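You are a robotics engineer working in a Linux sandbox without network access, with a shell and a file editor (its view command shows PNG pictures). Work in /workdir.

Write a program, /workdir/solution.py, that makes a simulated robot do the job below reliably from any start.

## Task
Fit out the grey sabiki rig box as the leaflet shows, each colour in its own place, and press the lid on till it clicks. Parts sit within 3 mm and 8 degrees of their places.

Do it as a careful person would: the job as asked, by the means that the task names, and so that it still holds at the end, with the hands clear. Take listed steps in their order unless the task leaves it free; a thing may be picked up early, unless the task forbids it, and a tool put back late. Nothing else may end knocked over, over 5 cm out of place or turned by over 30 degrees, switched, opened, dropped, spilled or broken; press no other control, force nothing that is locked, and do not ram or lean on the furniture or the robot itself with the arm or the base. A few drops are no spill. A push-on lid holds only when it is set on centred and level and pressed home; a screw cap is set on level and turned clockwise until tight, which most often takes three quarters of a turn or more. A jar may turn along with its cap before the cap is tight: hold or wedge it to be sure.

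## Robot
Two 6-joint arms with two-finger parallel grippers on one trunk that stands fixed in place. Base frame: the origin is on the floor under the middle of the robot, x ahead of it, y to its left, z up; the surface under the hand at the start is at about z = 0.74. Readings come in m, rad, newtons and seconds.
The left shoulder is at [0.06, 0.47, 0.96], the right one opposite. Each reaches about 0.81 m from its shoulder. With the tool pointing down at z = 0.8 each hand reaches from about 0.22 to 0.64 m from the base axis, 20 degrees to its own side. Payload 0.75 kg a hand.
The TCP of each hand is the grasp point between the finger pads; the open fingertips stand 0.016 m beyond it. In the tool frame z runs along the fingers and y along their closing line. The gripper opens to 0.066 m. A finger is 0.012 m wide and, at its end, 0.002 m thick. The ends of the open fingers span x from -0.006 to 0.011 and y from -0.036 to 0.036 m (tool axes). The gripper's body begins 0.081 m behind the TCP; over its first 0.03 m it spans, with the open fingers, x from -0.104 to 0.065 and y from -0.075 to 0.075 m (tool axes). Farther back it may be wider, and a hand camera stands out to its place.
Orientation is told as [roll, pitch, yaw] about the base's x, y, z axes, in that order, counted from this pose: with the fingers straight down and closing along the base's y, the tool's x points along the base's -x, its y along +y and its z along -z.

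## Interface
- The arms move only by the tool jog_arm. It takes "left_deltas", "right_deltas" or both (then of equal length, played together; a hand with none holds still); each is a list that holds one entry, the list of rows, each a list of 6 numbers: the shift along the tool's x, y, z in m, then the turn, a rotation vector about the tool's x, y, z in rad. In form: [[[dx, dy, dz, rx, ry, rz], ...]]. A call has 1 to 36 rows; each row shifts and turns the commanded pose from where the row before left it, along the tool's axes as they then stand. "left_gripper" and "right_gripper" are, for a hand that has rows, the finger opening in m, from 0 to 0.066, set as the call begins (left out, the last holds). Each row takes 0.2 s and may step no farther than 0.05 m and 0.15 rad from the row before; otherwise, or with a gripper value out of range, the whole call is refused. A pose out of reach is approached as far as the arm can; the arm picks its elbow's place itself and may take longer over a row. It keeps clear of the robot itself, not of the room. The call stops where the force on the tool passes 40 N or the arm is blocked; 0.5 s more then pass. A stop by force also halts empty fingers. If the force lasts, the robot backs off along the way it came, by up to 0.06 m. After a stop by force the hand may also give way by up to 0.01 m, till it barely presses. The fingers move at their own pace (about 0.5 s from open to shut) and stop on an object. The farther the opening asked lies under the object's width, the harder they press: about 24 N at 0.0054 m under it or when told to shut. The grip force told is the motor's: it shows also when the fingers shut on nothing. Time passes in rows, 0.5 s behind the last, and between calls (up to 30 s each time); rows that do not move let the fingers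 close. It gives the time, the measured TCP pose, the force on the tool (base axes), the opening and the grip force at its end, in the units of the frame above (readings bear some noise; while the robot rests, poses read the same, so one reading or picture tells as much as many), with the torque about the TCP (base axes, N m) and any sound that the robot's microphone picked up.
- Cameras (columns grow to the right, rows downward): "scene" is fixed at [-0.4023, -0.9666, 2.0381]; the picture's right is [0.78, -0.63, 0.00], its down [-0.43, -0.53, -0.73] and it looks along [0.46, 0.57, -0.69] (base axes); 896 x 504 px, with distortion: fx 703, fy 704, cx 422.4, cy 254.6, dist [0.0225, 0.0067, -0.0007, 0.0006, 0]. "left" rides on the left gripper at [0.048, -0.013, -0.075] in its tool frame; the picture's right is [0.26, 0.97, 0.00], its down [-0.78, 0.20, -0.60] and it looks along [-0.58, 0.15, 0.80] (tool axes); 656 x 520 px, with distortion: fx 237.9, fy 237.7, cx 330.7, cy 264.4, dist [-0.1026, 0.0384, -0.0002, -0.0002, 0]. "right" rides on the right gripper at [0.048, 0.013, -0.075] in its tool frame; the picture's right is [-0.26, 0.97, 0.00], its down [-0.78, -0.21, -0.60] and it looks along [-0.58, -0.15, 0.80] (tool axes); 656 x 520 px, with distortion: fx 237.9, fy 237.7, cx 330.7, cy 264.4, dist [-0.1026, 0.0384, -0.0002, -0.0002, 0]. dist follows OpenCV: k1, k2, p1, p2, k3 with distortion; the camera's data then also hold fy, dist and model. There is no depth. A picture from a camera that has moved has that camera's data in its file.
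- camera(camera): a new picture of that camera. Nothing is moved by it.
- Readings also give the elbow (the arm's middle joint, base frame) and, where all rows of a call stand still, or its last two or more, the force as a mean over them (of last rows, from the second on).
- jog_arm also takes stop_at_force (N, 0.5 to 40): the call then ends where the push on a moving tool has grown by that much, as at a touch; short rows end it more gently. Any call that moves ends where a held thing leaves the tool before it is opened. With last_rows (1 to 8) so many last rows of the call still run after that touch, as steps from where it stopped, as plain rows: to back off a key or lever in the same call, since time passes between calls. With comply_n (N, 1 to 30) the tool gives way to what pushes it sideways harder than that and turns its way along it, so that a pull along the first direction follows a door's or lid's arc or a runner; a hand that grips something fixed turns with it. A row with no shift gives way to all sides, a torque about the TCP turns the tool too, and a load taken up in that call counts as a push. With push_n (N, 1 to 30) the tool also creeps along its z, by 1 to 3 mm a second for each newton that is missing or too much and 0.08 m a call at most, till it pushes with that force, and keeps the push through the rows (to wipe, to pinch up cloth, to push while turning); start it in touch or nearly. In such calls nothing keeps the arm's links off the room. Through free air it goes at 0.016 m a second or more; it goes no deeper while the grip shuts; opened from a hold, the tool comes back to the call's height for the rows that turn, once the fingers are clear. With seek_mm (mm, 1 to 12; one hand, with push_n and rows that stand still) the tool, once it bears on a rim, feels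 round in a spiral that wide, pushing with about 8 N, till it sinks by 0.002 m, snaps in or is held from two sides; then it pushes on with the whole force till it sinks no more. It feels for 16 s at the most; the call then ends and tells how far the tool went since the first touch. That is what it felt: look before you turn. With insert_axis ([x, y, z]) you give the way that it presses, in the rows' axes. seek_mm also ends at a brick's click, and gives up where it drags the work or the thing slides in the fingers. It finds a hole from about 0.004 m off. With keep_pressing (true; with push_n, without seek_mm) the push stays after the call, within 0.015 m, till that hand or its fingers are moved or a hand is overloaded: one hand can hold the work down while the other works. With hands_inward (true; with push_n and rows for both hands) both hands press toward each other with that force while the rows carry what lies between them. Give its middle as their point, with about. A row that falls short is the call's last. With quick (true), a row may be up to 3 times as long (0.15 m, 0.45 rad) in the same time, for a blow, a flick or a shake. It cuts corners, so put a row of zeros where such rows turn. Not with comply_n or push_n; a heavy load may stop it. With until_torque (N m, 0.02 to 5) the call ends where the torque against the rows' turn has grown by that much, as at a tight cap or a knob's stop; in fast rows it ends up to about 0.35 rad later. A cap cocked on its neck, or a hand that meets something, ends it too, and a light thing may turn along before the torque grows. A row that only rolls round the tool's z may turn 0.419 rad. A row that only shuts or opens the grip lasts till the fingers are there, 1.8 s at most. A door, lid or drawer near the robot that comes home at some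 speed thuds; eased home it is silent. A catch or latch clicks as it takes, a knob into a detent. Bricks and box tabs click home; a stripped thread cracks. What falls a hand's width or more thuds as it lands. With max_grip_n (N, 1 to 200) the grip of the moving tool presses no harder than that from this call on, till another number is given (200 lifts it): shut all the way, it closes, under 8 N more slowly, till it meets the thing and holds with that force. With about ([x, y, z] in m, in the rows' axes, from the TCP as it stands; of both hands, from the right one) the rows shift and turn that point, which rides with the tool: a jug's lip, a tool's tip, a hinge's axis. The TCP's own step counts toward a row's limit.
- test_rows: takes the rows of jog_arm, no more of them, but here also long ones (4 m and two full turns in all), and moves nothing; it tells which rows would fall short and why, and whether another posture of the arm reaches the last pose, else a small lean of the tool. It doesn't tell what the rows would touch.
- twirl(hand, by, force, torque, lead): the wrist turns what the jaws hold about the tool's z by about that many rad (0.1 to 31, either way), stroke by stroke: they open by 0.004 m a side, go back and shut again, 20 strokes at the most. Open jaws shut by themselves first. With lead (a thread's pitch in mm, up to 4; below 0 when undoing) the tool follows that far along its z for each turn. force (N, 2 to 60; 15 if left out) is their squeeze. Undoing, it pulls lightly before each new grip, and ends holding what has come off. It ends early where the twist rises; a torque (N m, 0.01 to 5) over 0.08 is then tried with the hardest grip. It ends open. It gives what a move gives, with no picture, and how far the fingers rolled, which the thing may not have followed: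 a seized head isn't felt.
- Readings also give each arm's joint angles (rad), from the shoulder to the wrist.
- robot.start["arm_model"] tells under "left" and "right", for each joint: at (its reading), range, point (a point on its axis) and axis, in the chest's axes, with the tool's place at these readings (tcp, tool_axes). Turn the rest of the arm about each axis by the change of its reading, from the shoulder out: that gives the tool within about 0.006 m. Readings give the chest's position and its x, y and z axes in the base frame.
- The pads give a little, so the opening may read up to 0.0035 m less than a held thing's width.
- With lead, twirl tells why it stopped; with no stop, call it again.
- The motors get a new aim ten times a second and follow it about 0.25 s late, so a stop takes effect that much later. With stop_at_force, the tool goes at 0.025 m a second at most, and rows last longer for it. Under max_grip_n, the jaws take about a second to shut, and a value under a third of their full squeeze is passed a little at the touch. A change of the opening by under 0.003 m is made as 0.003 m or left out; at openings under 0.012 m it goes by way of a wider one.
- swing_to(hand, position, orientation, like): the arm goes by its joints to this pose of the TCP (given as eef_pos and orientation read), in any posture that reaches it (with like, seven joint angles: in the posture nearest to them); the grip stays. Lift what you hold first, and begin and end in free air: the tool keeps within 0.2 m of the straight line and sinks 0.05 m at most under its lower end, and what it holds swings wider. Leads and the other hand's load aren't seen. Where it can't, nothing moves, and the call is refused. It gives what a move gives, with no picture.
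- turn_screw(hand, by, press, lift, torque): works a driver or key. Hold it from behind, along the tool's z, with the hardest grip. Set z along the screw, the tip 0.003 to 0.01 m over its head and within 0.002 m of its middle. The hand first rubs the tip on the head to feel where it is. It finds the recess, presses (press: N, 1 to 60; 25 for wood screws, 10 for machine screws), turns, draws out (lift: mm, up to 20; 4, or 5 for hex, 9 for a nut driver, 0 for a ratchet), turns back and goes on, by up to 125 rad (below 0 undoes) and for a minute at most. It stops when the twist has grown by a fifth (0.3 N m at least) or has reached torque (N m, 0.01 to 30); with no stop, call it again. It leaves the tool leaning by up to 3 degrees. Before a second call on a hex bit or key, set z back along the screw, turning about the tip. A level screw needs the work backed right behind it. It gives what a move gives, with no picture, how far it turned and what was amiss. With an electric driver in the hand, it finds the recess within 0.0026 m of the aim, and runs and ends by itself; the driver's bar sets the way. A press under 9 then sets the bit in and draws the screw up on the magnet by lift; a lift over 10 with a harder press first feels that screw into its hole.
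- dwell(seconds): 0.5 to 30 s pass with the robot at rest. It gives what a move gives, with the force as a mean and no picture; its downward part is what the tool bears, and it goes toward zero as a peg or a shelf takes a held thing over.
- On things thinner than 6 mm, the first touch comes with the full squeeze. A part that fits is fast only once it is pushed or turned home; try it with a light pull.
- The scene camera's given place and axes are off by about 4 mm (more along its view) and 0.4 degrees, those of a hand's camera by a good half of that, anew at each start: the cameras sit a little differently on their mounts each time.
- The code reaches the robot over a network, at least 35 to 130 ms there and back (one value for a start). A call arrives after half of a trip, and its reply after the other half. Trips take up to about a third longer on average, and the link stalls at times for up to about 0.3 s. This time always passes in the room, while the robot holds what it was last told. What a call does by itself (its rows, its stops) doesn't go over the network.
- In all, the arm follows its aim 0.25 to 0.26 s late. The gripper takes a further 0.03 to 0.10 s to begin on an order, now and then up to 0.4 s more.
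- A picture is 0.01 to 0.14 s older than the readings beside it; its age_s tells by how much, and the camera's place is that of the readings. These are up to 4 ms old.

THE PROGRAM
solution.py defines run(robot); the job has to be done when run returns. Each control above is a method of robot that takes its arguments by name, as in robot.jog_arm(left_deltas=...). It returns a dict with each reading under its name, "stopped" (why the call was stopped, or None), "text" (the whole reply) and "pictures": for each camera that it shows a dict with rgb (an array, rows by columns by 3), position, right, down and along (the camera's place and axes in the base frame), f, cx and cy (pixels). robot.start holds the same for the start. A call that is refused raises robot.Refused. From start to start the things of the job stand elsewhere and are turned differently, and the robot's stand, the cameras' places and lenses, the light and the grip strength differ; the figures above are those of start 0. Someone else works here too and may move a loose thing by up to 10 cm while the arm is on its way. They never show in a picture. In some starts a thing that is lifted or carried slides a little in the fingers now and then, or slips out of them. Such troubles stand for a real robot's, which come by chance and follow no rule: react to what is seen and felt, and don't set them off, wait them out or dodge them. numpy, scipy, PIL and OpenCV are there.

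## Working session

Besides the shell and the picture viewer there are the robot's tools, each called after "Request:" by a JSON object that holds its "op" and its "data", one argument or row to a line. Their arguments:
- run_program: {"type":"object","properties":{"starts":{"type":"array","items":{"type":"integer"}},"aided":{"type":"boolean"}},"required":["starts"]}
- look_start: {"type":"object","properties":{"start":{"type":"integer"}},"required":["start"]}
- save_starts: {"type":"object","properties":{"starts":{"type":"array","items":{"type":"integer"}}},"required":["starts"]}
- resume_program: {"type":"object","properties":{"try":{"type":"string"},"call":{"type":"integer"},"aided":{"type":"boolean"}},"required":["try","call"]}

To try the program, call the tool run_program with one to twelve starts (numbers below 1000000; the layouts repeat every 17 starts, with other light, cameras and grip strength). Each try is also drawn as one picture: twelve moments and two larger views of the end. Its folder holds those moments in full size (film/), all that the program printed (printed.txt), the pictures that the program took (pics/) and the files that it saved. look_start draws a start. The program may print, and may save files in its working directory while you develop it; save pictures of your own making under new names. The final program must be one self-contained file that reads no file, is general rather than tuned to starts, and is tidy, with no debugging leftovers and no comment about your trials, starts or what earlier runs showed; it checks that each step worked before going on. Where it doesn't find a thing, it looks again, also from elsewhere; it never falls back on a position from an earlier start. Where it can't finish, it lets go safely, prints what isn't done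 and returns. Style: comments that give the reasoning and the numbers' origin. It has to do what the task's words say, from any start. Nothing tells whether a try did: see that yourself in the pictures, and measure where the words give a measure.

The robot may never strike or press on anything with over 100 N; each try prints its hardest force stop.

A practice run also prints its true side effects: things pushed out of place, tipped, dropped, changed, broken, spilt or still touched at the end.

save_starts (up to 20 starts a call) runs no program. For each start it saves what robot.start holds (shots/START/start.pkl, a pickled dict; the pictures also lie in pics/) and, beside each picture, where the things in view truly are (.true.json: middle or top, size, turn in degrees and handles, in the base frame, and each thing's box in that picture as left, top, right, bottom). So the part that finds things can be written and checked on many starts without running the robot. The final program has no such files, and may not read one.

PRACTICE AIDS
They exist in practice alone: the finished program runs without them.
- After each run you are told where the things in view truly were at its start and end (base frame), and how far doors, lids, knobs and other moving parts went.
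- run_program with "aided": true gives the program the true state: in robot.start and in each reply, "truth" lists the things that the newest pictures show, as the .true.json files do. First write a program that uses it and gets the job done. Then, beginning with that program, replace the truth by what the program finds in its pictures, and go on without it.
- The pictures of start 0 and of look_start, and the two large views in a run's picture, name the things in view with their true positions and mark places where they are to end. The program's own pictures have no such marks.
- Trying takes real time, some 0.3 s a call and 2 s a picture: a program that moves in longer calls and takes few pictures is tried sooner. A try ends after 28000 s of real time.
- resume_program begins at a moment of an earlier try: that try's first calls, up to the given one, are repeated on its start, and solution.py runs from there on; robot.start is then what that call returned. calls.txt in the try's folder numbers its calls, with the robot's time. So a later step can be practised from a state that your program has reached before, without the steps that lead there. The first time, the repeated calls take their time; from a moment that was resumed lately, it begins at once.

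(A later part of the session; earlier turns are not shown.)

```bash
cd /workdir && cat src/70_find.py src/80_bench.py src/85_work.py
```

```text
# ------------------------------------------------------------------ finding things

def locate_kit(view, kit):
    """The kit's pose in the base frame from the scene camera, or None. The view is left in kit axes."""
    # It lies within the arms' reach on the table, whose top is at 740 mm, and faces the robot.
    seeds = [pose((450, y, 740 - TABLE_Z), rotation(Z * yaw * DEG)) for y in (0, -90, 90) for yaw in range(-30, 31, 10)]
    view.pose = view.told
    best = max((align(view, [Body(kit.shape, seed)], [], seed, spread((60, 60, 5), (0.3, 0.3, 4))) for seed in seeds),
               key=lambda match: match.score)
    view.pose = inverse(best.pose) @ view.told
    if fit_camera(view, [kit], [], np.eye(4), spread(6, 0.5)).score < 0.25:
        return None
    return view.told @ inverse(view.pose)


def locate_easel(view, kit):
    """The leaflet's easel, which stands somewhere behind the board, or None."""
    best = max((fit_body(view, Body(EASEL, pose((165, y, TABLE_Z + 1))), [kit], spread((25, 40, 0.5), (0.1, 0.3, 6)))
                for y in (-120, -40, 40, 120)), key=lambda match: match.score)
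    return Body(EASEL, best.pose) if best.score > 0.35 else None


class Tints:
    """Tells how much the pixels of a view look like a colour, in the light that the kit is seen in."""

    PITCH = 4       # px between the rays that sample the known bodies

    def __init__(self, view, bodies):
        columns, rows = (np.arange((self.PITCH - 1) / 2, size, self.PITCH) for size in view.size)
        pixels = np.stack(np.meshgrid(columns, rows), -1).reshape(-1, 2)
        _, colour, owner = cast(bodies + view.hand, view.eye, view.rays(pixels))
        board = (colour == BOARD).all(1)
        self.gain = np.median(view.colours(pixels[board]) / BOARD, 0) if board.sum() > 30 else np.ones(3)
        self.logs = np.log(cv2.GaussianBlur(view.rgb, (0, 0), 0.7) + DARK)

        def as_picture(values):
            return cv2.resize(values.reshape(len(rows), len(columns), -1).astype(np.float32), tuple(view.size))

        # Nothing is to be looked for on the fingers, or on the leaflet with its pictures of the parts.
        hidden = np.array([body.shape is EASEL for body in bodies] + [True] * len(view.hand) + [False])[owner]
        self.free = 1 - cv2.dilate(as_picture(hidden), np.ones((7, 7)))
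        self.explained = cv2.dilate(self.like(as_picture(colour)), np.ones((5, 5)))

    def like(self, colour):
        wanted = np.log(np.minimum(self.gain * colour, 255) + DARK).astype(np.float32)
        ratio = self.logs - wanted
        shade = ratio.mean(-1)
        tint = ((ratio - shade[..., None]) ** 2).sum(-1)
        # Shadows and side faces are darker by up to half; strong colours vary the most in their tint.
        width = 0.04 + 0.25 * wanted.std(-1)
        return (1 + tint / width ** 2 + ((shade + 0.25) / 0.5) ** 2) ** -3 * self.free

    def odds(self, colour):
        """From 0 to 1, how much better the colour accounts for each pixel than the known bodies do."""
        like = self.like(colour)
        return (like / (like + self.explained + 0.01)).astype(np.float32)


def resting(shift, yaw, lean=0.2, height=0.1):
    """The covariance of a part that stands on something level."""
    return spread((shift, shift, height), (lean, lean, yaw))


def outline_scores(view, odds, corners):
    """How well outlines, each given by a set of corners, enclose a patch of high odds."""
    pixels = view.pixels(corners)
    ways = np.array([level(angle)[:2] for angle in range(0, 360, 30)])
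    rim = np.take_along_axis(pixels, (pixels @ ways.T).argmax(1)[..., None], 1)
    rim = np.concatenate([rim, (rim + np.roll(rim, 1, 1)) / 2], 1)
    middle = rim.mean(1, keepdims=True)
    inside = np.mean([lookup(odds, middle + share * (rim - middle)).mean(1) for share in (0.85, 0.7, 0.4)], 0)
    outside = lookup(odds, middle + 1.15 * (rim - middle) + 2 * unit(rim - middle)).mean(1)
    return (inside - 0.5 * outside) * (view.shows(rim).mean(1) > 0.7)


def guesses(view, part, rest, odds, patches, terrain):
    """Scores and poses of the part at rest, anywhere on the table, whose patches best match the odds."""
    middle = carry(rest, patches[len(patches) // 2].mean(0))
    rest = pose(-middle * [1, 1, 0]) @ rest         # so that it spins about that patch
    grid = np.mgrid[-260:260:3, -480:480:3].reshape(2, -1).T
    spots = np.c_[grid, terrain.under(grid, 5)]
    pixels = view.pixels(spots + middle * Z)
    in_view = view.shows(pixels) & (unit(spots - view.eye) @ view.pose[:3, 2] > 0.4) & (spots[:, 2] < 60)
    blobs = cv2.GaussianBlur(odds, (0, 0), 4) - 0.7 * cv2.blur(odds, (45, 45))
    spots = spots[np.argsort(-lookup(blobs, pixels) * in_view)[:200]]
    turns = np.array(part.distinct(spins(Z, 48 if part.shape.radius > 40 else 24) @ rest))
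    poses = products(np.array([pose(spot) for spot in spots]), turns)
    poses = poses[terrain.room(poses, part.shape.points[::len(part.shape.points) // 40], 0) > -5]
    if not len(poses):
        return
    scores = np.mean([outline_scores(view, odds, patch @ np.swapaxes(poses[:, :3, :3], 1, 2) + poses[:, None, :3, 3])
                      for patch in patches], 0)
    scores -= 0.2 * (poses[:, 2, 3] - rest[2, 3] > FLOOR_Z + 1)         # few things come to rest on top of others
    least = max(0.15, 0.6 * scores.max())
    for _ in range(3):
        if scores.max() > least:
            best = poses[scores.argmax()]
            yield scores.max(), best
            scores[np.linalg.norm(poses[:, :3, 3] - best[:3, 3], axis=1) < 10] = 0


def label_vote(view, part, where):
    """From -1 to 1, how well the side that faces the camera shows the part's label the right way round."""
    eye = carry(inverse(where), view.eye)
    if part.label is None or abs(eye[0]) < part.half[0] + 0.2 * np.linalg.norm(eye):
        return 0.0
    up, across = np.meshgrid(np.arange(-22, 22, 0.5), np.arange(-10, 10, 0.5))
    face = np.stack([np.full_like(up, part.half[0]), across, up], -1) * [np.sign(eye[0]), np.sign(eye[0]), 1]
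    patch = view.colours(view.pixels(carry(where, face))).mean(-1)
    return float(cv2.matchTemplate(patch, part.label, cv2.TM_CCOEFF_NORMED).max())


def tell_apart(view, part, others, where):
    """The best match among the poses in which the part would fill about the same space."""
    matches = [fit_body(view, Body(part.shape, alike), others, resting(1.5, 2), view.hand)
               for alike in part.look_alikes(where)]
    return max(matches, key=lambda m: m.count * (m.score - 0.3 + 0.5 * label_vote(view, part, m.pose)))


SURE, LIKELY = 1.05, 0.7        # the sum of the scores for edges and colour, for a part that was searched for


def search(view, part, others, terrain, tints):
    """The part's best match anywhere in the view, scored by its edges and its colour together, or None."""
    rests = []
    for rest in part.rests():
        if not any(np.abs((np.abs(rest[2, :3]) - np.abs(other[2, :3])) @ part.half) < 2 for other in rests):
            rests.append(rest)
    best = Match(None, None, LIKELY, 0)
    for (colour, patches), rest in itertools.product(part.keys, rests):
        for outline, where in guesses(view, part, rest, tints.odds(colour), patches, terrain):
            match = fit_body(view, Body(part.shape, where), others, resting(3, 8), view.hand)
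            if match.score > part.least_score - 0.15 and match.score + outline > best.score - 0.3:
                match = tell_apart(view, part, others, match.pose)
                if match.score > part.least_score and match.count >= 20 and match.score + outline > best.score:
                    best = Match(match.pose, match.cov, match.score + outline, match.count)
        if best.score > SURE:
            break
    return best if best.count else None
# ------------------------------------------------------------------ the bench

class Setback(Exception):
    """Something did not go as planned."""


class Bench:
    """What is known of the table and the arms, and the looks and trips that it takes to keep that up."""

    def __init__(self, robot):
        self.robot, self.kit = robot, Body(kit_shape())
        self.parts = [part for group in leaflet_steps() for part in group]
        self.arms = [Arm(robot, side) for side in ("right", "left")]
        self.fixtures, self.ground = [self.kit], None
        self.working = None     # the arm that is out over the board

    def standing(self, *but):
        but += tuple(arm.load.part for arm in self.arms if arm.load)
        return [part for part in self.parts if part.pose is not None and part not in but]

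    def around(self, *but):
        return self.fixtures + self.standing(*but)

    def terrain(self, *but):
        return Terrain(self.standing(*but), self.ground)

    # -- getting ready

    def picture(self, camera):
        reply = self.robot.camera(camera=camera)
        for arm in self.arms:
            if arm.side + "_joint angles" in reply:
                arm.read(reply)
        return View(reply["pictures"][camera])

    def fit_mount(self, arm):
        """Find where the camera sits on the hand from the outline of the fingers, wide open and nearly shut."""
        cov = spread(2.2, 0.2)      # the makers' figures
        for opening in (20, WIDE_OPEN):
            arm.set_fingers(opening)
            view = self.picture(arm.side)
            view.pose = arm.mount
            match = fit_camera(view, arm.fingers(np.eye(4)), [], arm.mount, cov)
            if match.score > 0.4:
                arm.mount, cov = match.pose, match.cov

    def get_ready(self):
        view = View(self.robot.start["pictures"]["scene"])
        for arm in self.arms:
            arm.swing(arm.parked)
        kit_in_base = locate_kit(view, self.kit)
        if kit_in_base is None:
            view = self.picture("scene")
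            kit_in_base = locate_kit(view, self.kit)
        if kit_in_base is None:
            raise Setback("the box is not to be seen")
        easel = locate_easel(view, self.kit)
        self.fixtures += [easel] if easel else []
        self.ground = Terrain(self.fixtures)
        for arm in self.arms:
            self.fit_mount(arm)
            arm.calibration = Calibration(arm.links, kit_in_base, arm.q)

    # -- looking

    def look(self, arm):
        """A picture of the hand's camera, placed by the kit in it. The arm's calibration learns from it."""
        view = self.picture(arm.side)
        trials = []
        for doubt in (0, 0.1, 0.4):
            calibration = copy.copy(arm.calibration)
            calibration.loosen(doubt)
            tool = calibration.tool(arm.q)
            view.pose = tool @ arm.mount
            match = fit_camera(view, [self.kit], self.around()[1:], tool, calibration.spread(arm.q), arm.carried(tool))
            trials.append((match.score - 0.08 * len(trials), match, calibration))
            if match.score > 0.5:
                break
        _, match, calibration = max(trials, key=lambda trial: trial[0])
        view.score = match.score
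        if match.score > 0.3:
            calibration.learn(arm.q, match)
            arm.calibration = calibration
            arm.q = calibration.joints(match.pose)      # finer than the joints read
        view.pose, view.hand = arm.tool @ arm.mount, arm.carried(arm.tool)
        return view

    def see(self, view, part, *covs):
        """Bring a part's pose up to date. A wider covariance has to earn its place by a better match."""
        best, bar = None, part.least_score
        for cov in covs:
            match = fit_body(view, part, self.around(part), cov, view.hand)
            if match.score > bar and match.count >= 20:
                best, bar = match, match.score + 0.06
        if best:
            part.pose = best.pose
        return best is not None

    def see_load(self, arm, view):
        """Bring the pose of the part in the fingers up to date.

        One camera can hardly tell how far a small part is. But the pads leave it free only in their own plane,
        so the likely slips are tried one by one: along the fingers, downward, round the pads, and any of these.
        """
        tool, load = arm.tool, arm.load
        down = unit(-tool[2, :3] * [1, 0, 1])
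        trials = [(0 * Z, (0.5, 0.3, 0.6), 1.2)]
        trials += [(far * way, (0.5, 0.3, 2.5), 2) for way in [Z] + [down] * bool(down[2] < 0.97) for far in (-4, 4, 10)]
        trials += [(0 * Z, (0.8, 0.3, 1.5), 12), (6 * down, (0.8, 0.3, 3), 12), (4 * down, (4, 0.4, 5), 10)]
        best, bar = None, load.part.least_score
        for slip, shift, angle in trials:
            body = Body(load.part.shape, tool @ pose(slip) @ load.seat)
            cov = spread(shift, (0.7, angle, 0.7), tool, body.pose[:3, 3] - carry(tool, PAD))
            match = fit_body(view, body, self.around(), cov, arm.fingers(tool))
            if match.score > bar and match.count >= 15:
                best, bar, slipped = match, match.score + 0.05, angle > 1.5
        if best:
            load.pose = inverse(tool) @ best.pose
            load.seat = load.pose if slipped else load.seat
            view.hand = arm.carried(tool)
        return best is not None

    # -- trips

    def travel(self, arm, goal, opening=None):
        """Go up, across above everything, and down to a pose of the tool."""
        if self.working not in (None, arm):
            self.park()
        self.working = arm
        if not arm.aim_known:
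            arm.shift(raised(arm.tool, max(150 - arm.tool[2, 3], 0)))
            arm.swing(arm.q)
        points = np.vstack([BODY_POINTS, finger_points(max(arm.gap, opening or 0), 0), arm.load_points()])
        start, end, terrain = arm.tool, raised(goal, arm.DROP), self.terrain()
        q_from, q_to = arm.calibration.joints(np.array([start, end]))
        distance = np.linalg.norm((end - start)[:2, 3])
        # The bearing goes the way of the joints, so that the wrist never meets its stops.
        shares = np.r_[0, eased(int(max(distance / 32, np.abs(q_to - q_from).max() / 0.11)) + 2)]
        path = np.array([pose(start[:3, 3] + share * (end - start)[:3, 3],
                              arm.calibration.tool(q_from + share * (q_to - q_from))[:3, :3]) for share in shares])
        path[0], path[-1] = start, end
        lifts = (8 - terrain.room(path, points, 9)).clip(0)
        if distance > 25:
            lifts = np.maximum(lifts, [TRAVEL_Z - carry(tool, points)[:, 2].min() for tool in path])
        heights = path[:, 2, 3] + lifts
        # One crest and no dips, since the arm cuts corners.
        heights = np.minimum(np.maximum.accumulate(heights), np.maximum.accumulate(heights[::-1])[::-1])
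        path[:, 2, 3] = np.maximum(heights, np.maximum(np.r_[heights[1:], 0], np.r_[0, heights[:-1]]))
        self.check(arm, arm.land(goal, line(start, path[0], 12) + list(path), opening=opening))

    def check(self, arm, stopped):
        if arm.load and arm.gap < arm.load.gap - 1.5:
            arm.load.part.pose, arm.load = None, None
            raise Setback("it slipped out of the fingers")
        if stopped:
            raise Setback(stopped)

    def park(self):
        arm = self.working
        if arm is not None:
            self.travel(arm, arm.calibration.tool(arm.parked))
            self.working = None

    def look_at(self, arm, spot, distance):
        """A view with the spot in the upper part of the picture, which the fingers leave free; None if out of reach."""
        for lean in range(0, 50, 5):
            tool = pose(spot, rotation(-lean * DEG * Y) @ TOOL_DOWN) @ pose(-arm.mount[:3, 3] * [1, 1, 0] - distance * Z)
            if posture_cost(arm, tool[None])[0] < 0.1 and tool[0, 3] < 20:
                self.travel(arm, tool, WIDE_OPEN)
                return self.look(arm)
        return None

    def sort_winders(self, view):
        """Tell which winder stands where in their stand, by the colours of their flanges."""
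        winders = [part for part in self.parts if "winder" in part.name]
        for winder, home in zip(winders, winders[0].homes):
            winder.pose = home.pose
        tints = Tints(view, self.around())
        pixels = np.stack(np.meshgrid(*(np.arange(0, size, 2) for size in view.size)), -1).reshape(-1, 2)
        _, colour, owner = cast(winders + self.fixtures + view.hand, view.eye, view.rays(pixels))
        flanges = [pixels[(owner == i) & (unit(colour) @ unit(winder.colour) > 0.999)] for i, winder in enumerate(winders)]
        if min(map(len, flanges)) < 10:
            return False
        votes = np.array([[lookup(like, flange).mean() for flange in flanges]
                          for like in (tints.like(winder.colour) for winder in winders)])
        self.votes = votes
        for winder, slot in zip(winders, linear_sum_assignment(-np.log(votes))[1]):
            winder.pose = winder.homes[slot].pose
        return True

    def survey(self):
        for part in self.parts:
            if len(part.homes) == 1:
                part.pose = part.homes[0].pose
        right, left = self.arms
        views = [self.look_at(left, (x, y, 0), distance) for x, y, distance in ((-100, 200, 220), (STAND_X, 250, 130))]
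        self.sort_winders(views[-1])
        views += [self.look_at(right, (x, y, 0), 220) for x, y in ((-135, -250), (0, -250), (125, -220), (110, -30), (-125, 0))]
        self.views = views
# ------------------------------------------------------------------ taking and placing

def in_place(part):
    """Within the task's 3 mm and 8 degrees, less what the camera may be off."""
    if part.pose is None:
        return False
    distance, angle = part.error(part.pose, part.place)
    return distance < 2.6 and angle < 6.5


def clear_of(terrain, tool, opening, height):
    """The tool's pose raised till the fingers stand this high over all that is near them."""
    return raised(tool, max(height - terrain.room(tool[None], finger_points(opening, 0), 5)[0], 0))


def approach(bench, part):
    """Bring open fingers just above a grip on the part. Returns the route, the arm and the grip's number."""
    choice = None
    for _ in range(6):
        if part.pose is None:
            bench.find(part)
        route = Route(part, bench.arms, bench.terrain(part))
        choice = route.pick(choice)
        if choice is None:
            raise Setback("the fingers have no room around it")
        arm, grip = choice
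        for height in (28, 5):
            planned = part.pose
            goal = planned @ part.grips[grip]
            opening = rate(arm, route.terrain, goal[None], part.widths[grip])[1][0]
            if not opening:
                break
            above = clear_of(bench.terrain(), goal, opening, height)
            if height > 10:
                bench.travel(arm, above, opening)
            else:
                bench.check(arm, arm.land(above, opening=opening))
            view = bench.look(arm)
            if not bench.see(view, part, resting(1.5, 2, 1), resting(6, 10, 3, 1)):
                part.pose = None
                bench.find(part, view)
                break
            distance, angle = part.error(part.pose, planned)
            if distance > height / 2 or angle > height:
                break
        else:
            return route, arm, grip
    raise Setback("it is never where it was last seen")


def take(bench, part):
    route, arm, grip = approach(bench, part)
    goal, width = part.pose @ part.grips[grip], part.widths[grip]
    above = raised(goal, arm.tool[2, 3] - goal[2, 3])
    bench.check(arm, arm.land(above, then=line(above, goal, 3)))
    if arm.miss(goal, TIPS)[1] > 4:
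        raise Setback("a finger came down on something")
    opening = arm.gap
    arm.set_fingers(0, max_grip_n=part.squeeze)
    if not width - 4.5 < arm.gap < width + 2.5 or arm.gap < 0.6:
        gap = arm.gap
        arm.set_fingers(opening)
        raise Setback(f"the fingers shut to {gap:.1f} mm on {width:.1f} mm")

    # The pads centre the part and square it up; along them it stays as the picture shows it.
    view = bench.look(arm)
    bench.see(view, part, resting(1, 3, 1.5))
    slid = inverse(arm.tool) @ part.pose @ part.grips[grip] @ pose(PAD)
    in_plane = pose(slid[:3, 3] * [1, 0, 1], rotation(rotvec(slid) * Y))
    arm.load = Load(part, in_plane @ pose(-PAD) @ inverse(part.grips[grip]), width, arm.gap)
    bench.check(arm, arm.shift(raised(arm.tool, 18), pace=4))
    return route, arm


# Where the camera says a part is lined up and yet it sits on a rim, these shifts (mm) are tried in turn.
GROPING = [step(), step()] + [step(*(radius * level(a))[:2]) for radius, first in ((0.9, 0), (1.7, 45))
                              for a in np.add(first, (0, 180, 90, 270))]


class Setting:
    """Sets the part that an arm holds into a berth."""

    def __init__(self, bench, arm, route, berth, final):
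        self.bench, self.arm, self.route, self.berth = bench, arm, route, berth
        self.load, self.part, self.planned = arm.load, arm.load.part, arm.load.pose
        self.host = self.part.host if final else None
        self.spare = self.part.spare if final else 0
        self.seat = inverse(self.host.pose) @ berth.pose if self.host else berth.pose

    @property
    def target(self):
        """The berth's pose; a round part keeps the spin that it has."""
        target = self.host.pose @ self.seat if self.host else self.seat
        return self.part.twin_nearest(target, self.arm.tool @ self.load.pose)

    def tool_at(self, offset):
        return nudged(self.target, offset) @ inverse(self.load.pose)

    def miss(self, offset):
        """How far the part's underside is from a step of the way: sideways, and in height."""
        corners = self.part.half * np.array(list(itertools.product((-1, 1), repeat=3)))
        underside = corners[np.argsort(corners @ self.target[2, :3])[:4]]
        return self.arm.miss(self.tool_at(offset), carry(self.load.pose, underside))

    def look(self):
        """Returns False if the part has slid so far that the plan has to be made anew."""
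        view = self.bench.look(self.arm)
        self.bench.see_load(self.arm, view)
        if self.host:
            self.bench.see(view, self.host, resting(0.5, 0.5, 0.3, 0.2))
        distance, angle = self.part.error(self.load.pose, self.planned)
        return distance < 6 and angle < 6

    def hover(self):
        """Arrive high enough that neither the arm's error nor a slip on the way makes the part touch."""
        tool = nudged(self.berth.pose, self.berth.way[0] + step(z=13)) @ inverse(self.load.pose)
        room = self.route.terrain.room(tool[None], self.arm.load_points(), 5)[0]
        self.bench.travel(self.arm, raised(tool, max(8 - room, 0)))
        return self.look()

    def line_up(self):
        entry = self.berth.way[0]
        for _ in range(4):
            self.bench.check(self.arm, self.arm.land(self.tool_at(entry)))
            if not self.look():
                return False
            sideways, height = self.miss(entry)
            if sideways < 1.1 and abs(height) < 1.5:
                break
        return True

    def lowest(self):
        """How low the fingers can take the part, and how far they can open there."""
        for height in np.r_[-0.5, np.arange(0.5, self.spare + 1)]:
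            tool = self.tool_at(step(z=max(height, 0)))
            opening = rate(self.arm, self.route.terrain, tool[None], self.load.width)[1][0]
            if opening:
                return height, opening
        return self.spare - 0.5, opening_for(self.load.width, FITS[-1][0])

    def passes(self, offset):
        """Whether the part has got down to a step of the way, if need be with a push against friction."""
        if self.miss(offset)[1] > 2:
            self.bench.check(self.arm, self.arm.shift(self.tool_at(offset + step(z=-2.5)), pace=2))
        return self.miss(offset)[1] < 2.2

    def go_in(self, height, aside):
        arm = self.arm
        way = [offset + aside for offset in self.berth.down_to(height)]
        tools = [self.tool_at(offset) for offset in way]
        for number in range(1, len(way)):
            path = line(tools[number - 1], tools[number], 1.3 if way[number][2] > self.berth.depth - 9 else 2.5)
            self.bench.check(arm, arm.land(tools[0], then=path) if number == 1 else arm.follow(path))
            if not self.passes(way[number]):
                self.bench.check(arm, arm.shift(tools[0], pace=4))
                return False
        return True

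    def let_go(self, opening):
        arm, part, bench = self.arm, self.part, self.bench
        part.pose = self.target
        arm.set_fingers(opening)
        arm.load = None
        bench.check(arm, arm.shift(clear_of(bench.terrain(), arm.tool, opening, 15), pace=4))
        if not bench.see(bench.look(arm), part, resting(1, 1.5, 1.5, 1), spread(4, 8)):
            part.pose = None

    def carry_out(self):
        if self.hover():
            for aside in GROPING:
                if not self.line_up():
                    break
                height, opening = self.lowest()
                if self.go_in(height, aside):
                    self.let_go(opening)
                    return True
        return False


def put(bench, arm, route):
    for _ in range(3):
        choice = route.berth_for(arm)
        if choice and Setting(bench, arm, route, *choice).carry_out():
            return
    raise Setback("it does not go in")


def fit(bench, part):
    """Bring a part to its place. Returns whether it is seen to be there."""
    for _ in range(6):
        if in_place(part):
            return True
        try:
            route, arm = take(bench, part)
            put(bench, arm, route)
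        except Setback as setback:
            print(f"{part.name}: {setback}")
            if any(arm.load for arm in bench.arms):
                raise
    return in_place(part)


def run(robot):
    bench = Bench(robot)
    bench.get_ready()
    bench.survey()
    for part in bench.parts:
        fit(bench, part)
    bench.park()
```

```bash
cd /workdir && cat dev/hooks.py dev/e1.py dev/e2.py dev/fake.py dev/build.py dev/ed.py dev/lg.sh dev/tfind.py dev/show.py dev/lib.py
```

```text
# ================================================================== development only
import pickle as _pk, time as _tm, traceback as _tb
np.set_printoptions(suppress=True, linewidth=220, precision=2)
_LOG = open('log.txt', 'w'); _REC = {'looks': [], 'sends': []}; _ST = {'n': 0, 't': 0, 'truth': {}, 'bench': None}
def log(*a):
    print('%4d %6.1f' % (_ST['n'], _ST['t']), *a, file=_LOG, flush=True)
def _dump():
    _pk.dump(_REC, open('rec.pkl', 'wb'))
def _fmt(d): return '(%s | %s)' % (' '.join('%.1f' % x for x in d[:3]), ' '.join('%.1f' % x for x in d[3:] / DEG))
class _Proxy:
    def __init__(s, r):
        s._r = r; s.start = r.start; s.Refused = r.Refused; s._see(r.start)
    def _see(s, rep):
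        _ST['t'] = rep.get('t', _ST['t'])
        tr = rep.get('truth') or []
        for t in (tr['things'] if isinstance(tr, dict) else tr):
            _ST['truth'][t['name']] = t
    def __getattr__(s, k):
        def f(**kw):
            rep = getattr(s._r, k)(**kw); _ST['n'] += 1; s._see(rep)
            if rep.get('stopped'): log('STOPPED', rep['stopped'])
            if k not in _ST: _ST[k] = 1; log('first', k, list(rep), rep.get('text'))
            for line in rep.get('text', '').split('\n'):
                if any(w in line for w in ('sound', 'click', 'thud', 'heard', 'crack')): log('SOUND', line)
            return rep
        return f
def _wrap(cls, name, after):
    old = getattr(cls, name) if cls else globals()[name]
    def new(*a, **k):
        r = old(*a, **k); after(r, *a, **k); return r
    if cls: setattr(cls, name, new)
    else: globals()[name] = new
_send = Arm.send
def _send2(s, aims, opening=None, **o):
    q0, a0, t0 = s.q.copy(), s.aim.copy(), _ST['t']
    r = _send(s, aims, opening, **o)
    _REC['sends'].append(dict(n=_ST['n'], side=s.side, q0=q0, a0=a0, aims=np.array(aims), q=s.q.copy(), sag=s.sag.copy(), t0=t0, t=_ST['t'], o=o, opening=opening, load=s.load and s.load.part.name,
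                              reply={k: v for k, v in s.reply.items() if k not in ('pictures', 'truth')}))
    return r
Arm.send = _send2
def _after_follow(r, s, tools, learn=False, **k):
    log('    ' + ('land ' if learn else 'move '), s.side[0], 'at', s.tool[:3, 3].round(1), 'off', _fmt(difference(s.tool, tools[-1])), 'lag', (1e3 * (s.q - s.links.joints(s.aim))).round().astype(int), 'sag', (1e3 * s.sag).round().astype(int), 'F', s.reply[s.side + '_force'], 'gap %.1f' % s.gap)
    _ST['goal'] = tools[-1]
_wrap(Arm, 'follow', _after_follow)
_wrap(Arm, 'set_fingers', lambda r, s, o, **k: log('    fingers', s.side[0], '%.1f -> %.1f' % (o, s.gap), 'N', s.reply[s.side + '_finger_force'], k))
_wrap(Bench, 'travel', lambda r, b, s, goal, *a, **k: log('  travel', s.side[0], goal[:3, 3].round(), 'z', goal[:3, 2], 'q', s.q))
_look = Bench.look
def _look2(b, arm):
    T0 = arm.tool; v = _look(b, arm)
    log('   look', arm.side[0], 'score %.2f' % v.score, 'news', _fmt(difference(arm.tool, T0)), 'off', _fmt(difference(arm.tool, _ST['goal'])))
    v.rec = dict(n=_ST['n'], side=arm.side, pose=v.pose, tool=arm.tool, gap=arm.gap, load=arm.load and arm.load.part.name, which=arm.load and int(arm.load.part.name == 'short divider' and arm.load.part.berth.pose[1, 3] < 0), in_hand=arm.load and arm.load.pose, score=v.score,
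                 parts=[(p.name, p.pose) for p in b.parts], easel=[f.pose for f in b.fixtures[1:]], mount=arm.mount, q=arm.q.copy())
    _REC['looks'].append(v.rec)
    return v
Bench.look = _look2
_fb = fit_body; _FB = []
def fit_body(*a, **k):
    m = _fb(*a, **k); _FB.append('%.2f/%d' % (m.score, m.count)); return m
_see = Bench.see
def _see2(b, v, p, *c, **k):
    P = p.pose; _FB.clear(); r = _see(b, v, p, *c, **k)
    log('   see', p.name, r, *_FB, 'moved', _fmt(difference(p.pose, P)), 'at', p.pose[:3, 3].round(1))
    if hasattr(v, 'rec'): v.rec['parts'] = [(p.name, p.pose) for p in b.parts]
    return r
Bench.see = _see2
_sl = Bench.see_load
def _sl2(b, arm, v):
    L = arm.load; P = L.seat; _FB.clear(); r = _sl(b, arm, v)
    log('   load', r, *_FB, 'SLIPPED' if L.seat is not P else '', 'from seat', _fmt(difference(L.pose, P)), 'at', (arm.tool @ L.pose)[:3, 3].round(1)); v.rec['in_hand'] = L.pose
    return r
Bench.see_load = _sl2
_wrap(Bench, 'fit_mount', lambda r, b, arm: log('mount', arm.side, arm.mount[:3, 3]))
_wrap(Bench, 'sort_winders', lambda r, b, v: log('winders', r, [(p.name[:3], int(p.pose[1, 3])) for p in b.parts if 'winder' in p.name]))
_wrap(Route, 'pick', lambda r, s, *a: log(' pick', s.part.name, r and (r[0].side, r[1], s.part.widths[r[1]]), 'cost %.2f' % s.cost))
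_wrap(Route, 'berth_for', lambda r, s, *a: log(' berth', r and (r[0].pose[:3, 3].round(1), r[1])))
_wrap(Setting, 'passes', lambda r, s, o, *a, **k: log('   passes', _fmt(o), r, 'part off', _fmt(difference(s.arm.tool @ s.load.pose, s.target))))
_wrap(Setting, 'line_up', lambda r, s: log('  lined up', r, 'part off', _fmt(difference(s.arm.tool @ s.load.pose, s.target))))
def _after_fit(r, b, p, *a):
    log('== FIT', p.name, r, None if p.pose is None else _fmt(difference(p.pose, p.twin_nearest(p.place, p.pose)))); _dump()
_wrap(None, 'fit', _after_fit)
_print = print
def print(*a, **k):
    _print(*a, **k)
    if 'file' not in k: log('PRINT', *a)
def true_find(b, part, view=None):
    T = _ST['truth']
    if part.name == 'lid': part.pose = pose((-25, -255, 23)); return
    if part.name not in T: raise Setback('no truth')
    ref = _ST['origin']; t = T[part.name]
    R = rotation(Z * (t['yaw'] + 90) * DEG)
    if t['tilt'] > 45: R = rotation(Z * t['yaw'] * DEG) @ rotation(X * np.pi / 2)
    part.pose = pose(1000 * np.array(t['centre']) - ref, R)
_run = run
def run(robot):
    robot = _Proxy(robot)
    key = tuple(robot.start['left_eef_pos']); st = _STARTS.get(key); _ST['start'] = st
    if st is not None: _ST['origin'] = np.array([480 + 50 * (st == 15), 10 - 50 * (st == 0) + 50 * (st in (1, 8, 10, 15)), 758.])
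    try:
        globals().get('experiment', _run)(robot)
    except Exception:
        log(_tb.format_exc()); _print(_tb.format_exc()[-600:])
    finally:
        log('END'); _dump()
Bench.find=true_find
def experiment(robot):
    b=Bench(robot);b.get_ready();b.survey()
    for p in b.parts:
        if p.pose is None: b.find(p)
    for p in b.parts: fit(b,p)
    b.park()
Bench.find=true_find
PLAN={13:['sinker rack','16 mm sinker'],1:['long divider'],2:['short divider'],5:['snap carton','pink bead tube'],6:['red winder','green winder'],7:['lid'],
      0:['sinker rack'],3:['pink bead tube'],4:['snap carton'],14:['purple winder'],15:['long divider'],16:['lid']}
def experiment(robot):
    b=Bench(robot);b.get_ready();b.survey()
    for p in b.parts:
        if p.pose is None:
            try: b.find(p)
            except Setback: log('no truth',p.name)
    for p in b.parts:
        if p.name in PLAN.get(_ST['start'],[]): fit(b,p)
    b.park()
# crude stand-in for the simulator: play model, no contacts
import os,sys
os.environ['OMP_NUM_THREADS']='1'
st=int(sys.argv[1]);os.makedirs('/workdir/tmp/fake/pics',exist_ok=True);os.chdir('/workdir/tmp/fake')
exec(compile(open('/workdir/solution.py').read(),'/workdir/solution.py','exec'))
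import json,pickle
def truth(st):
    seen={}
    for c in ['scene','right','left']:
        for t in json.load(open(f'/workdir/shots/{st}/pics/000_{c}.true.json'))['things']: seen[t['name']]=t
    return list(seen.values())
class Fake:
    class Refused(Exception): pass
    def __init__(s):
        s.start=pickle.load(open(f'/workdir/shots/{st}/start.pkl','rb'));s.start['truth']=truth(st);s.t=0;s.n=0
        o=np.array([480+50*(st==15),10-50*(st==0)+50*(st in(1,8,10,15)),758.]);s.A={};rng=np.random.default_rng(1)
        for h in('left','right'):
            a=Arm(s,h);a.calibration=c=Calibration(a.links,pose(o),a.q);c.errors=rng.multivariate_normal(np.zeros(18),c.cov*.5);a.sag=a.sag+rng.normal(size=6)*.002;s.A[h]=a
        s.kit=Body(kit_shape());s.P=[p for g in leaflet_steps() for p in g];T={t['name']:t for t in s.start['truth']}
        for p in s.P:
            if p.name=='lid': p.pose=pose((-25,-255,23))
            elif 'winder' in p.name: p.pose=p.homes[['yellow','blue','red','purple','green','orange','teal'].index(p.name.split()[0])].pose
            elif p.homes: p.pose=p.homes[0].pose
            else:
                t=T[p.name];R=rotation(Z*(t['yaw']+90)*DEG)
                if t['tilt']>45: R=rotation(Z*t['yaw']*DEG)@rotation(X*np.pi/2)
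                p.pose=pose(np.array(t['centre'])*1000-o,R)
    def rep(s):
        r=dict(t=s.t,stopped=None,text='');s.n+=1
        for h,a in s.A.items():
            r[h+'_joint angles']=np.insert(np.round(a.q/.0015)*.0015,2,0).tolist();r[h+'_finger_gap']=a.gap/1000;r[h+'_force']=[0,0,0];r[h+'_finger_force']=0
        return r
    def go(s,a):
        sag,play=a._band(a.q);c=a.links.joints(pose(s.noise)@a.aim)+sag;a.q=a.q.clip(c-play*.9,c+play*.9)
        if a.load: a.load.pose=a.tool@a.in_hand
    noise=np.zeros(3)
    def swing_to(s,hand,position,orientation,like):
        a=s.A[hand];a.aim=pose(1000*np.array(position),Rotation.from_euler('xyz',orientation).as_matrix()@TOOL_DOWN);s.go(a);s.t+=2;return s.rep()
    def jog_arm(s,**k):
        h='left' if 'left_deltas' in k else 'right';a=s.A[h];g=k.get(h+'_gripper');rows=np.array(k[h+'_deltas'][0])
        assert 1<=len(rows)<=36 and np.linalg.norm(rows[:,:3],axis=1).max()<=.05 and np.linalg.norm(rows[:,3:],axis=1).max()<=.15
        if g is not None:
            a.gap=g*1000
            if g==0:
                ln=np.linspace(-30,30,301)
                for p in s.P:
                    pts=carry(inverse(p.pose)@a.tool,PAD+ln[:,None]*Y);ins=np.zeros(301,bool)
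                    for so in p.shape.solids: ins|=(pts@so.normals.T<so.offsets).all(1)
                    if ins[130:170].any():
                        a.gap=np.ptp(ln[ins])-1;p.pose=pose(-a.tool[:3,1]*ln[ins].mean())@p.pose;a.load=p;a.in_hand=inverse(a.tool)@p.pose;break
            elif a.load: log('FAKE released',a.load.name,_fmt(difference(a.load.pose,a.load.twin_nearest(a.load.place,a.load.pose))));a.load.pose[2,3]-=np.clip(a.load.pose[2,3]-a.load.place[2,3],-8,8)*(a.load.error(a.load.pose,a.load.place)[0]<9);a.load=None
        s.noise=np.random.normal(size=3)*.45
        for r in rows:
            a.aim=a.aim@pose(r[:3]*1000,rotation(r[3:]));s.go(a);s.t+=.2
        s.t+=.6;return s.rep()
    def camera(s,camera):
        r=s.rep();pic=dict(s.start['pictures'][camera])
        if camera!='scene':
            a=s.A[camera];v=View(pic);v.pose=a.tool@a.mount
            if not hasattr(a,'rays'): v0=View(pic);v0.pose=np.eye(4);a.rays=v0.rays(np.stack(np.meshgrid(np.arange(328)*2+.5,np.arange(260)*2+.5),-1).reshape(-1,2))
            col=cast([s.kit]+s.P+a.fingers(a.tool),v.eye,a.rays@v.pose[:3,:3].T)[1].reshape(260,328,3)
            pic['rgb']=cv2.resize(col,(656,520)).clip(0,255).astype(np.uint8);cv2.imwrite('pics/%03d_%s.png'%(s.n,camera),pic['rgb'][:,:,::-1])
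        r['pictures']={camera:pic};return r
run(Fake())
import sys,glob,pickle
src=''.join(open(f).read().rstrip('\n')+'\n\n\n' for f in sorted(glob.glob('/workdir/src/*.py'))).rstrip('\n')+'\n'
if len(sys.argv)>1:
    S={tuple(pickle.load(open(f'/workdir/shots/{i}/start.pkl','rb'))['left_eef_pos']):i for i in range(17)}
    src+=f'\n_STARTS={S!r}\n'+open('/workdir/dev/hooks.py').read()
    for f in sys.argv[2:]: src+='\n'+open(f).read()
open('/workdir/solution.py','w').write(src);compile(src,'solution.py','exec');print(len(src.split('\n')),'lines')
def sub(path, old, new, count=1):
    s=open(path).read(); assert old in s, (path, old); open(path,'w').write(s.replace(old,new,count))
def between(path, a, b, new):
    s=open(path).read(); i=s.index(a); j=s.index(b,i) if b else len(s); open(path,'w').write(s[:i]+new+s[j:])
G,V,K,P,A,L,F,B,W=['/workdir/src/'+n+'.py' for n in('10_geom','20_vision','30_kit','40_parts','50_arm','60_plan','70_find','80_bench','85_work')];H='/workdir/dev/hooks.py'
#!/bin/bash
# lg.sh run start from to [pattern]
awk -v a=$3 -v b=$4 '$1+0>=a && $1+0<=b && $1 ~ /^[0-9]+$/' /workdir/runs/$1_start$2/log.txt | grep -E "${5:-.}" | cut -c1-230 | sed -E 's/  */ /g; s/np\.(int|float)64//g; s/^ ?([0-9]+) [0-9.]+ /\1 /; s/-0\.0/0/g; s/\b0\.0\b/0/g; s/\[ /[/g'
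exec(open('/workdir/dev/show.py').read().split("if __name__")[0])
def true_pose(st,name):
    if name=='lid': return pose((-25,-255,23))
    t=[t for t in truth(st%17) if t['name']==name]
    if not t: return None
    t=t[0];R=rotation(Z*(t['yaw']+90)*DEG)
    if t['tilt']>45: R=rotation(Z*t['yaw']*DEG)@rotation(X*np.pi/2)
    return pose(np.array(t['centre'])*1000-origin(st),R)
if __name__=='__main__':
  for run in sys.argv[1:]:
    st=int(run.split('start')[1]);V=views('runs/'+run);t0=time.time();print('==',run)
    for n in sorted(V)[:7]:
        v=make(V[n]);loose=[p for p in v.parts if not p.homes]
        for p in loose: p.pose=None
        if v.parts[-2].pose is None: continue
        others=v.fix+[p for p in v.parts if p.pose is not None];ter=Terrain(others);tin=Tints(v,others);line=[]
        for p in loose[::-1]:
            m=search(v,p,others,ter,tin);T=true_pose(st,p.name)
            if p.name=='lid':
                p.pose=T if st!=14 else pose((-126,-279,23),rotation(Z*np.pi/2));others=others+[p];ter=Terrain(others);tin=Tints(v,others)
            if m:
                d,a=p.error(m.pose,T) if T is not None else (-1,-1)
                line.append('%s %.2f/%d %s %.0fmm %.0f°'%(p.name[:4],m.score,m.count,'' if d<5 else 'BAD'+str(m.pose[:3,3].round().astype(int)),d,a))
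        print(n,' | '.join(line))
    print('time %.1f'%(time.time()-t0))
# show.py run start n[,n..] [scale] [crop]: pictures with the believed edges
exec(open('/workdir/dev/lib.py').read())
def load_view(folder,rec):
    fs=sorted(glob.glob(f'{folder}/pics/*_{rec["side"]}.png'));R=rec
    return fs
def views(folder):
    R=pickle.load(open(folder+'/rec.pkl','rb'))['looks'];out={}
    for side in('left','right'):
        fs=sorted(glob.glob(f'{folder}/pics/*_{side}.png'),key=lambda f:int(f.split('/')[-1].split('_')[0]))[3:]
        for f,r in zip(fs,[r for r in R if r['side']==side]): r['file']=f;out[r['n']]=r
    return out
def make(r):
    j=json.load(open(r['file'][:-3]+'json'));j['rgb']=cv2.imread(r['file'])[:,:,::-1];v=View(j);v.pose=r['pose']
    parts=[p for g in leaflet_steps() for p in g]
    for p,(n,T) in zip(parts,r['parts']): p.pose=T
    v.load=None
    if r['load']:
        c=[p for p in parts if p.name==r['load']];held=r['tool']@r['in_hand']
        v.load=c[r.get('which') or 0] if len(c)>1 else c[0];v.load.pose=held
    v.fingers=[Body(sh,r['tool']@pose(s*r['gap']/2*Y)) for s,sh in FINGERS.items()];v.hand=v.fingers
    v.parts=parts;v.fix=[Body(kit_shape())]+[Body(EASEL,T) for T in r['easel']];v.rec=r
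    return v
if __name__=='__main__' and len(sys.argv)>3:
    V=views(f'/workdir/runs/{sys.argv[1]}_start{sys.argv[2]}');sc=float(sys.argv[4]) if len(sys.argv)>4 else 1
    crop=list(map(int,sys.argv[5].split(','))) if len(sys.argv)>5 else [0,0,656,520];ims=[];plain=len(sys.argv)>6
    for n in map(int,sys.argv[3].split(',')):
        v=make(V[n]);P=[p for p in v.parts if p.pose is not None]
        im=(cv2.resize(v.rgb[:,:,::-1]/255,None,fx=sc,fy=sc,interpolation=cv2.INTER_CUBIC).clip(0,1)**.75*255).astype(np.uint8)
        for bodies,others,col in(() if plain else((v.fix[:1],P,(0,255,0)),(P,v.fix,(255,0,255)))):
            for u in v.pixels(Edges(v,bodies,others,3000,shun=v.fingers).points): x,y=np.round((u+.5)*sc-.5).astype(int);im[y:y+1+(sc>2.5),x:x+1+(sc>2.5)]=col
        im=im[int(crop[1]*sc):int(crop[3]*sc),int(crop[0]*sc):int(crop[2]*sc)].copy();cv2.putText(im,str(n),(5,18),0,.6,(0,255,255),1);ims.append(im)
    sheet(ims,max(1,min(len(ims),int(1500//ims[0].shape[1]))))
import os
os.environ['OMP_NUM_THREADS']='1';os.environ['OPENBLAS_NUM_THREADS']='1'
import sys,pickle,json,glob,time
for f in sorted(glob.glob('/workdir/src/*.py')): exec(compile(open(f).read(),f,'exec'))
np.set_printoptions(suppress=True,linewidth=200,precision=2)
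def draw(view,edges,sc=2,g=0.7,im=None,col=(0,255,0)):
    if im is None: im=(cv2.resize(view.rgb[:,:,::-1]/255,None,fx=sc,fy=sc,interpolation=cv2.INTER_CUBIC).clip(0,1)**g*255).astype(np.uint8)
    for u in view.pixels(edges.points): 
        x,y=np.round((u+.5)*sc-.5).astype(int);im[max(y,0):y+min(sc,2),max(x,0):x+min(sc,2)]=col
    return im
def truth(st):
    seen={}
    for c in ['scene','right','left']:
        for t in json.load(open(f'/workdir/shots/{st}/pics/000_{c}.true.json'))['things']: seen[(t['name'],tuple(t['centre']))]=t
    return list(seen.values())
def origin(st):
    st%=17;return np.array([480+50*(st==15),10-50*(st==0)+50*(st in(1,8,10,15)),758.])
def start(st): return pickle.load(open(f'/workdir/shots/{st}/start.pkl','rb'))
def sheet(ims,cols,out='/workdir/tmp/a.png'):
    h=max(i.shape[0] for i in ims);w=max(i.shape[1] for i in ims)
    ims=[cv2.copyMakeBorder(i,0,h-i.shape[0],0,w-i.shape[1],0) for i in ims]
    while len(ims)%cols: ims.append(np.zeros_like(ims[0]))
    cv2.imwrite(out,np.vstack([np.hstack(ims[i:i+cols]) for i in range(0,len(ims),cols)]))
```

```bash
cd /workdir && ls; ls runs | tail -40; ls tmp | head -50; nproc; ls start0/pics
```

```text
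dev
pics
runs
shots
solution.py
src
start0
tmp
002_start1
003_start5
004_start13
004_start16
004_start2
004_start5
005_start13
005_start16
006_start13
006_start16
007_start13
008_start13
009_start0
009_start1
009_start13
009_start14
009_start15
009_start16
009_start2
009_start3
009_start4
009_start5
009_start6
009_start7
010_start13
010_start2
010_start4
010_start5
011_start13
011_start5
a.png
a.py
b.png
ba.pkl
ba.py
c.png
c1.png
c2.png
crops.py
edit.py
ex.py
explib.py
fake
found.pkl
loadtest.py
m_left0.png
m_left1.png
m_left2.png
m_right0.png
m_right1.png
m_right2.png
m_scene0.png
m_scene1.png
m_scene2.png
mont.py
o1
o16.txt
o2
p1.py
p2.py
p3.py
p4.py
plan.txt
reg_005_start13.pkl
reg_005_start16.pkl
s13
s16
scene_poses.pkl
shade.py
src_before_arm
survey.py
t.py
t1.py
t2.py
t3.py
t4.py
t5.py
t6.py
t7.py
tab.py
2
000_left.json
000_left.png
000_right.json
000_right.png
000_scene.json
000_scene.png
```

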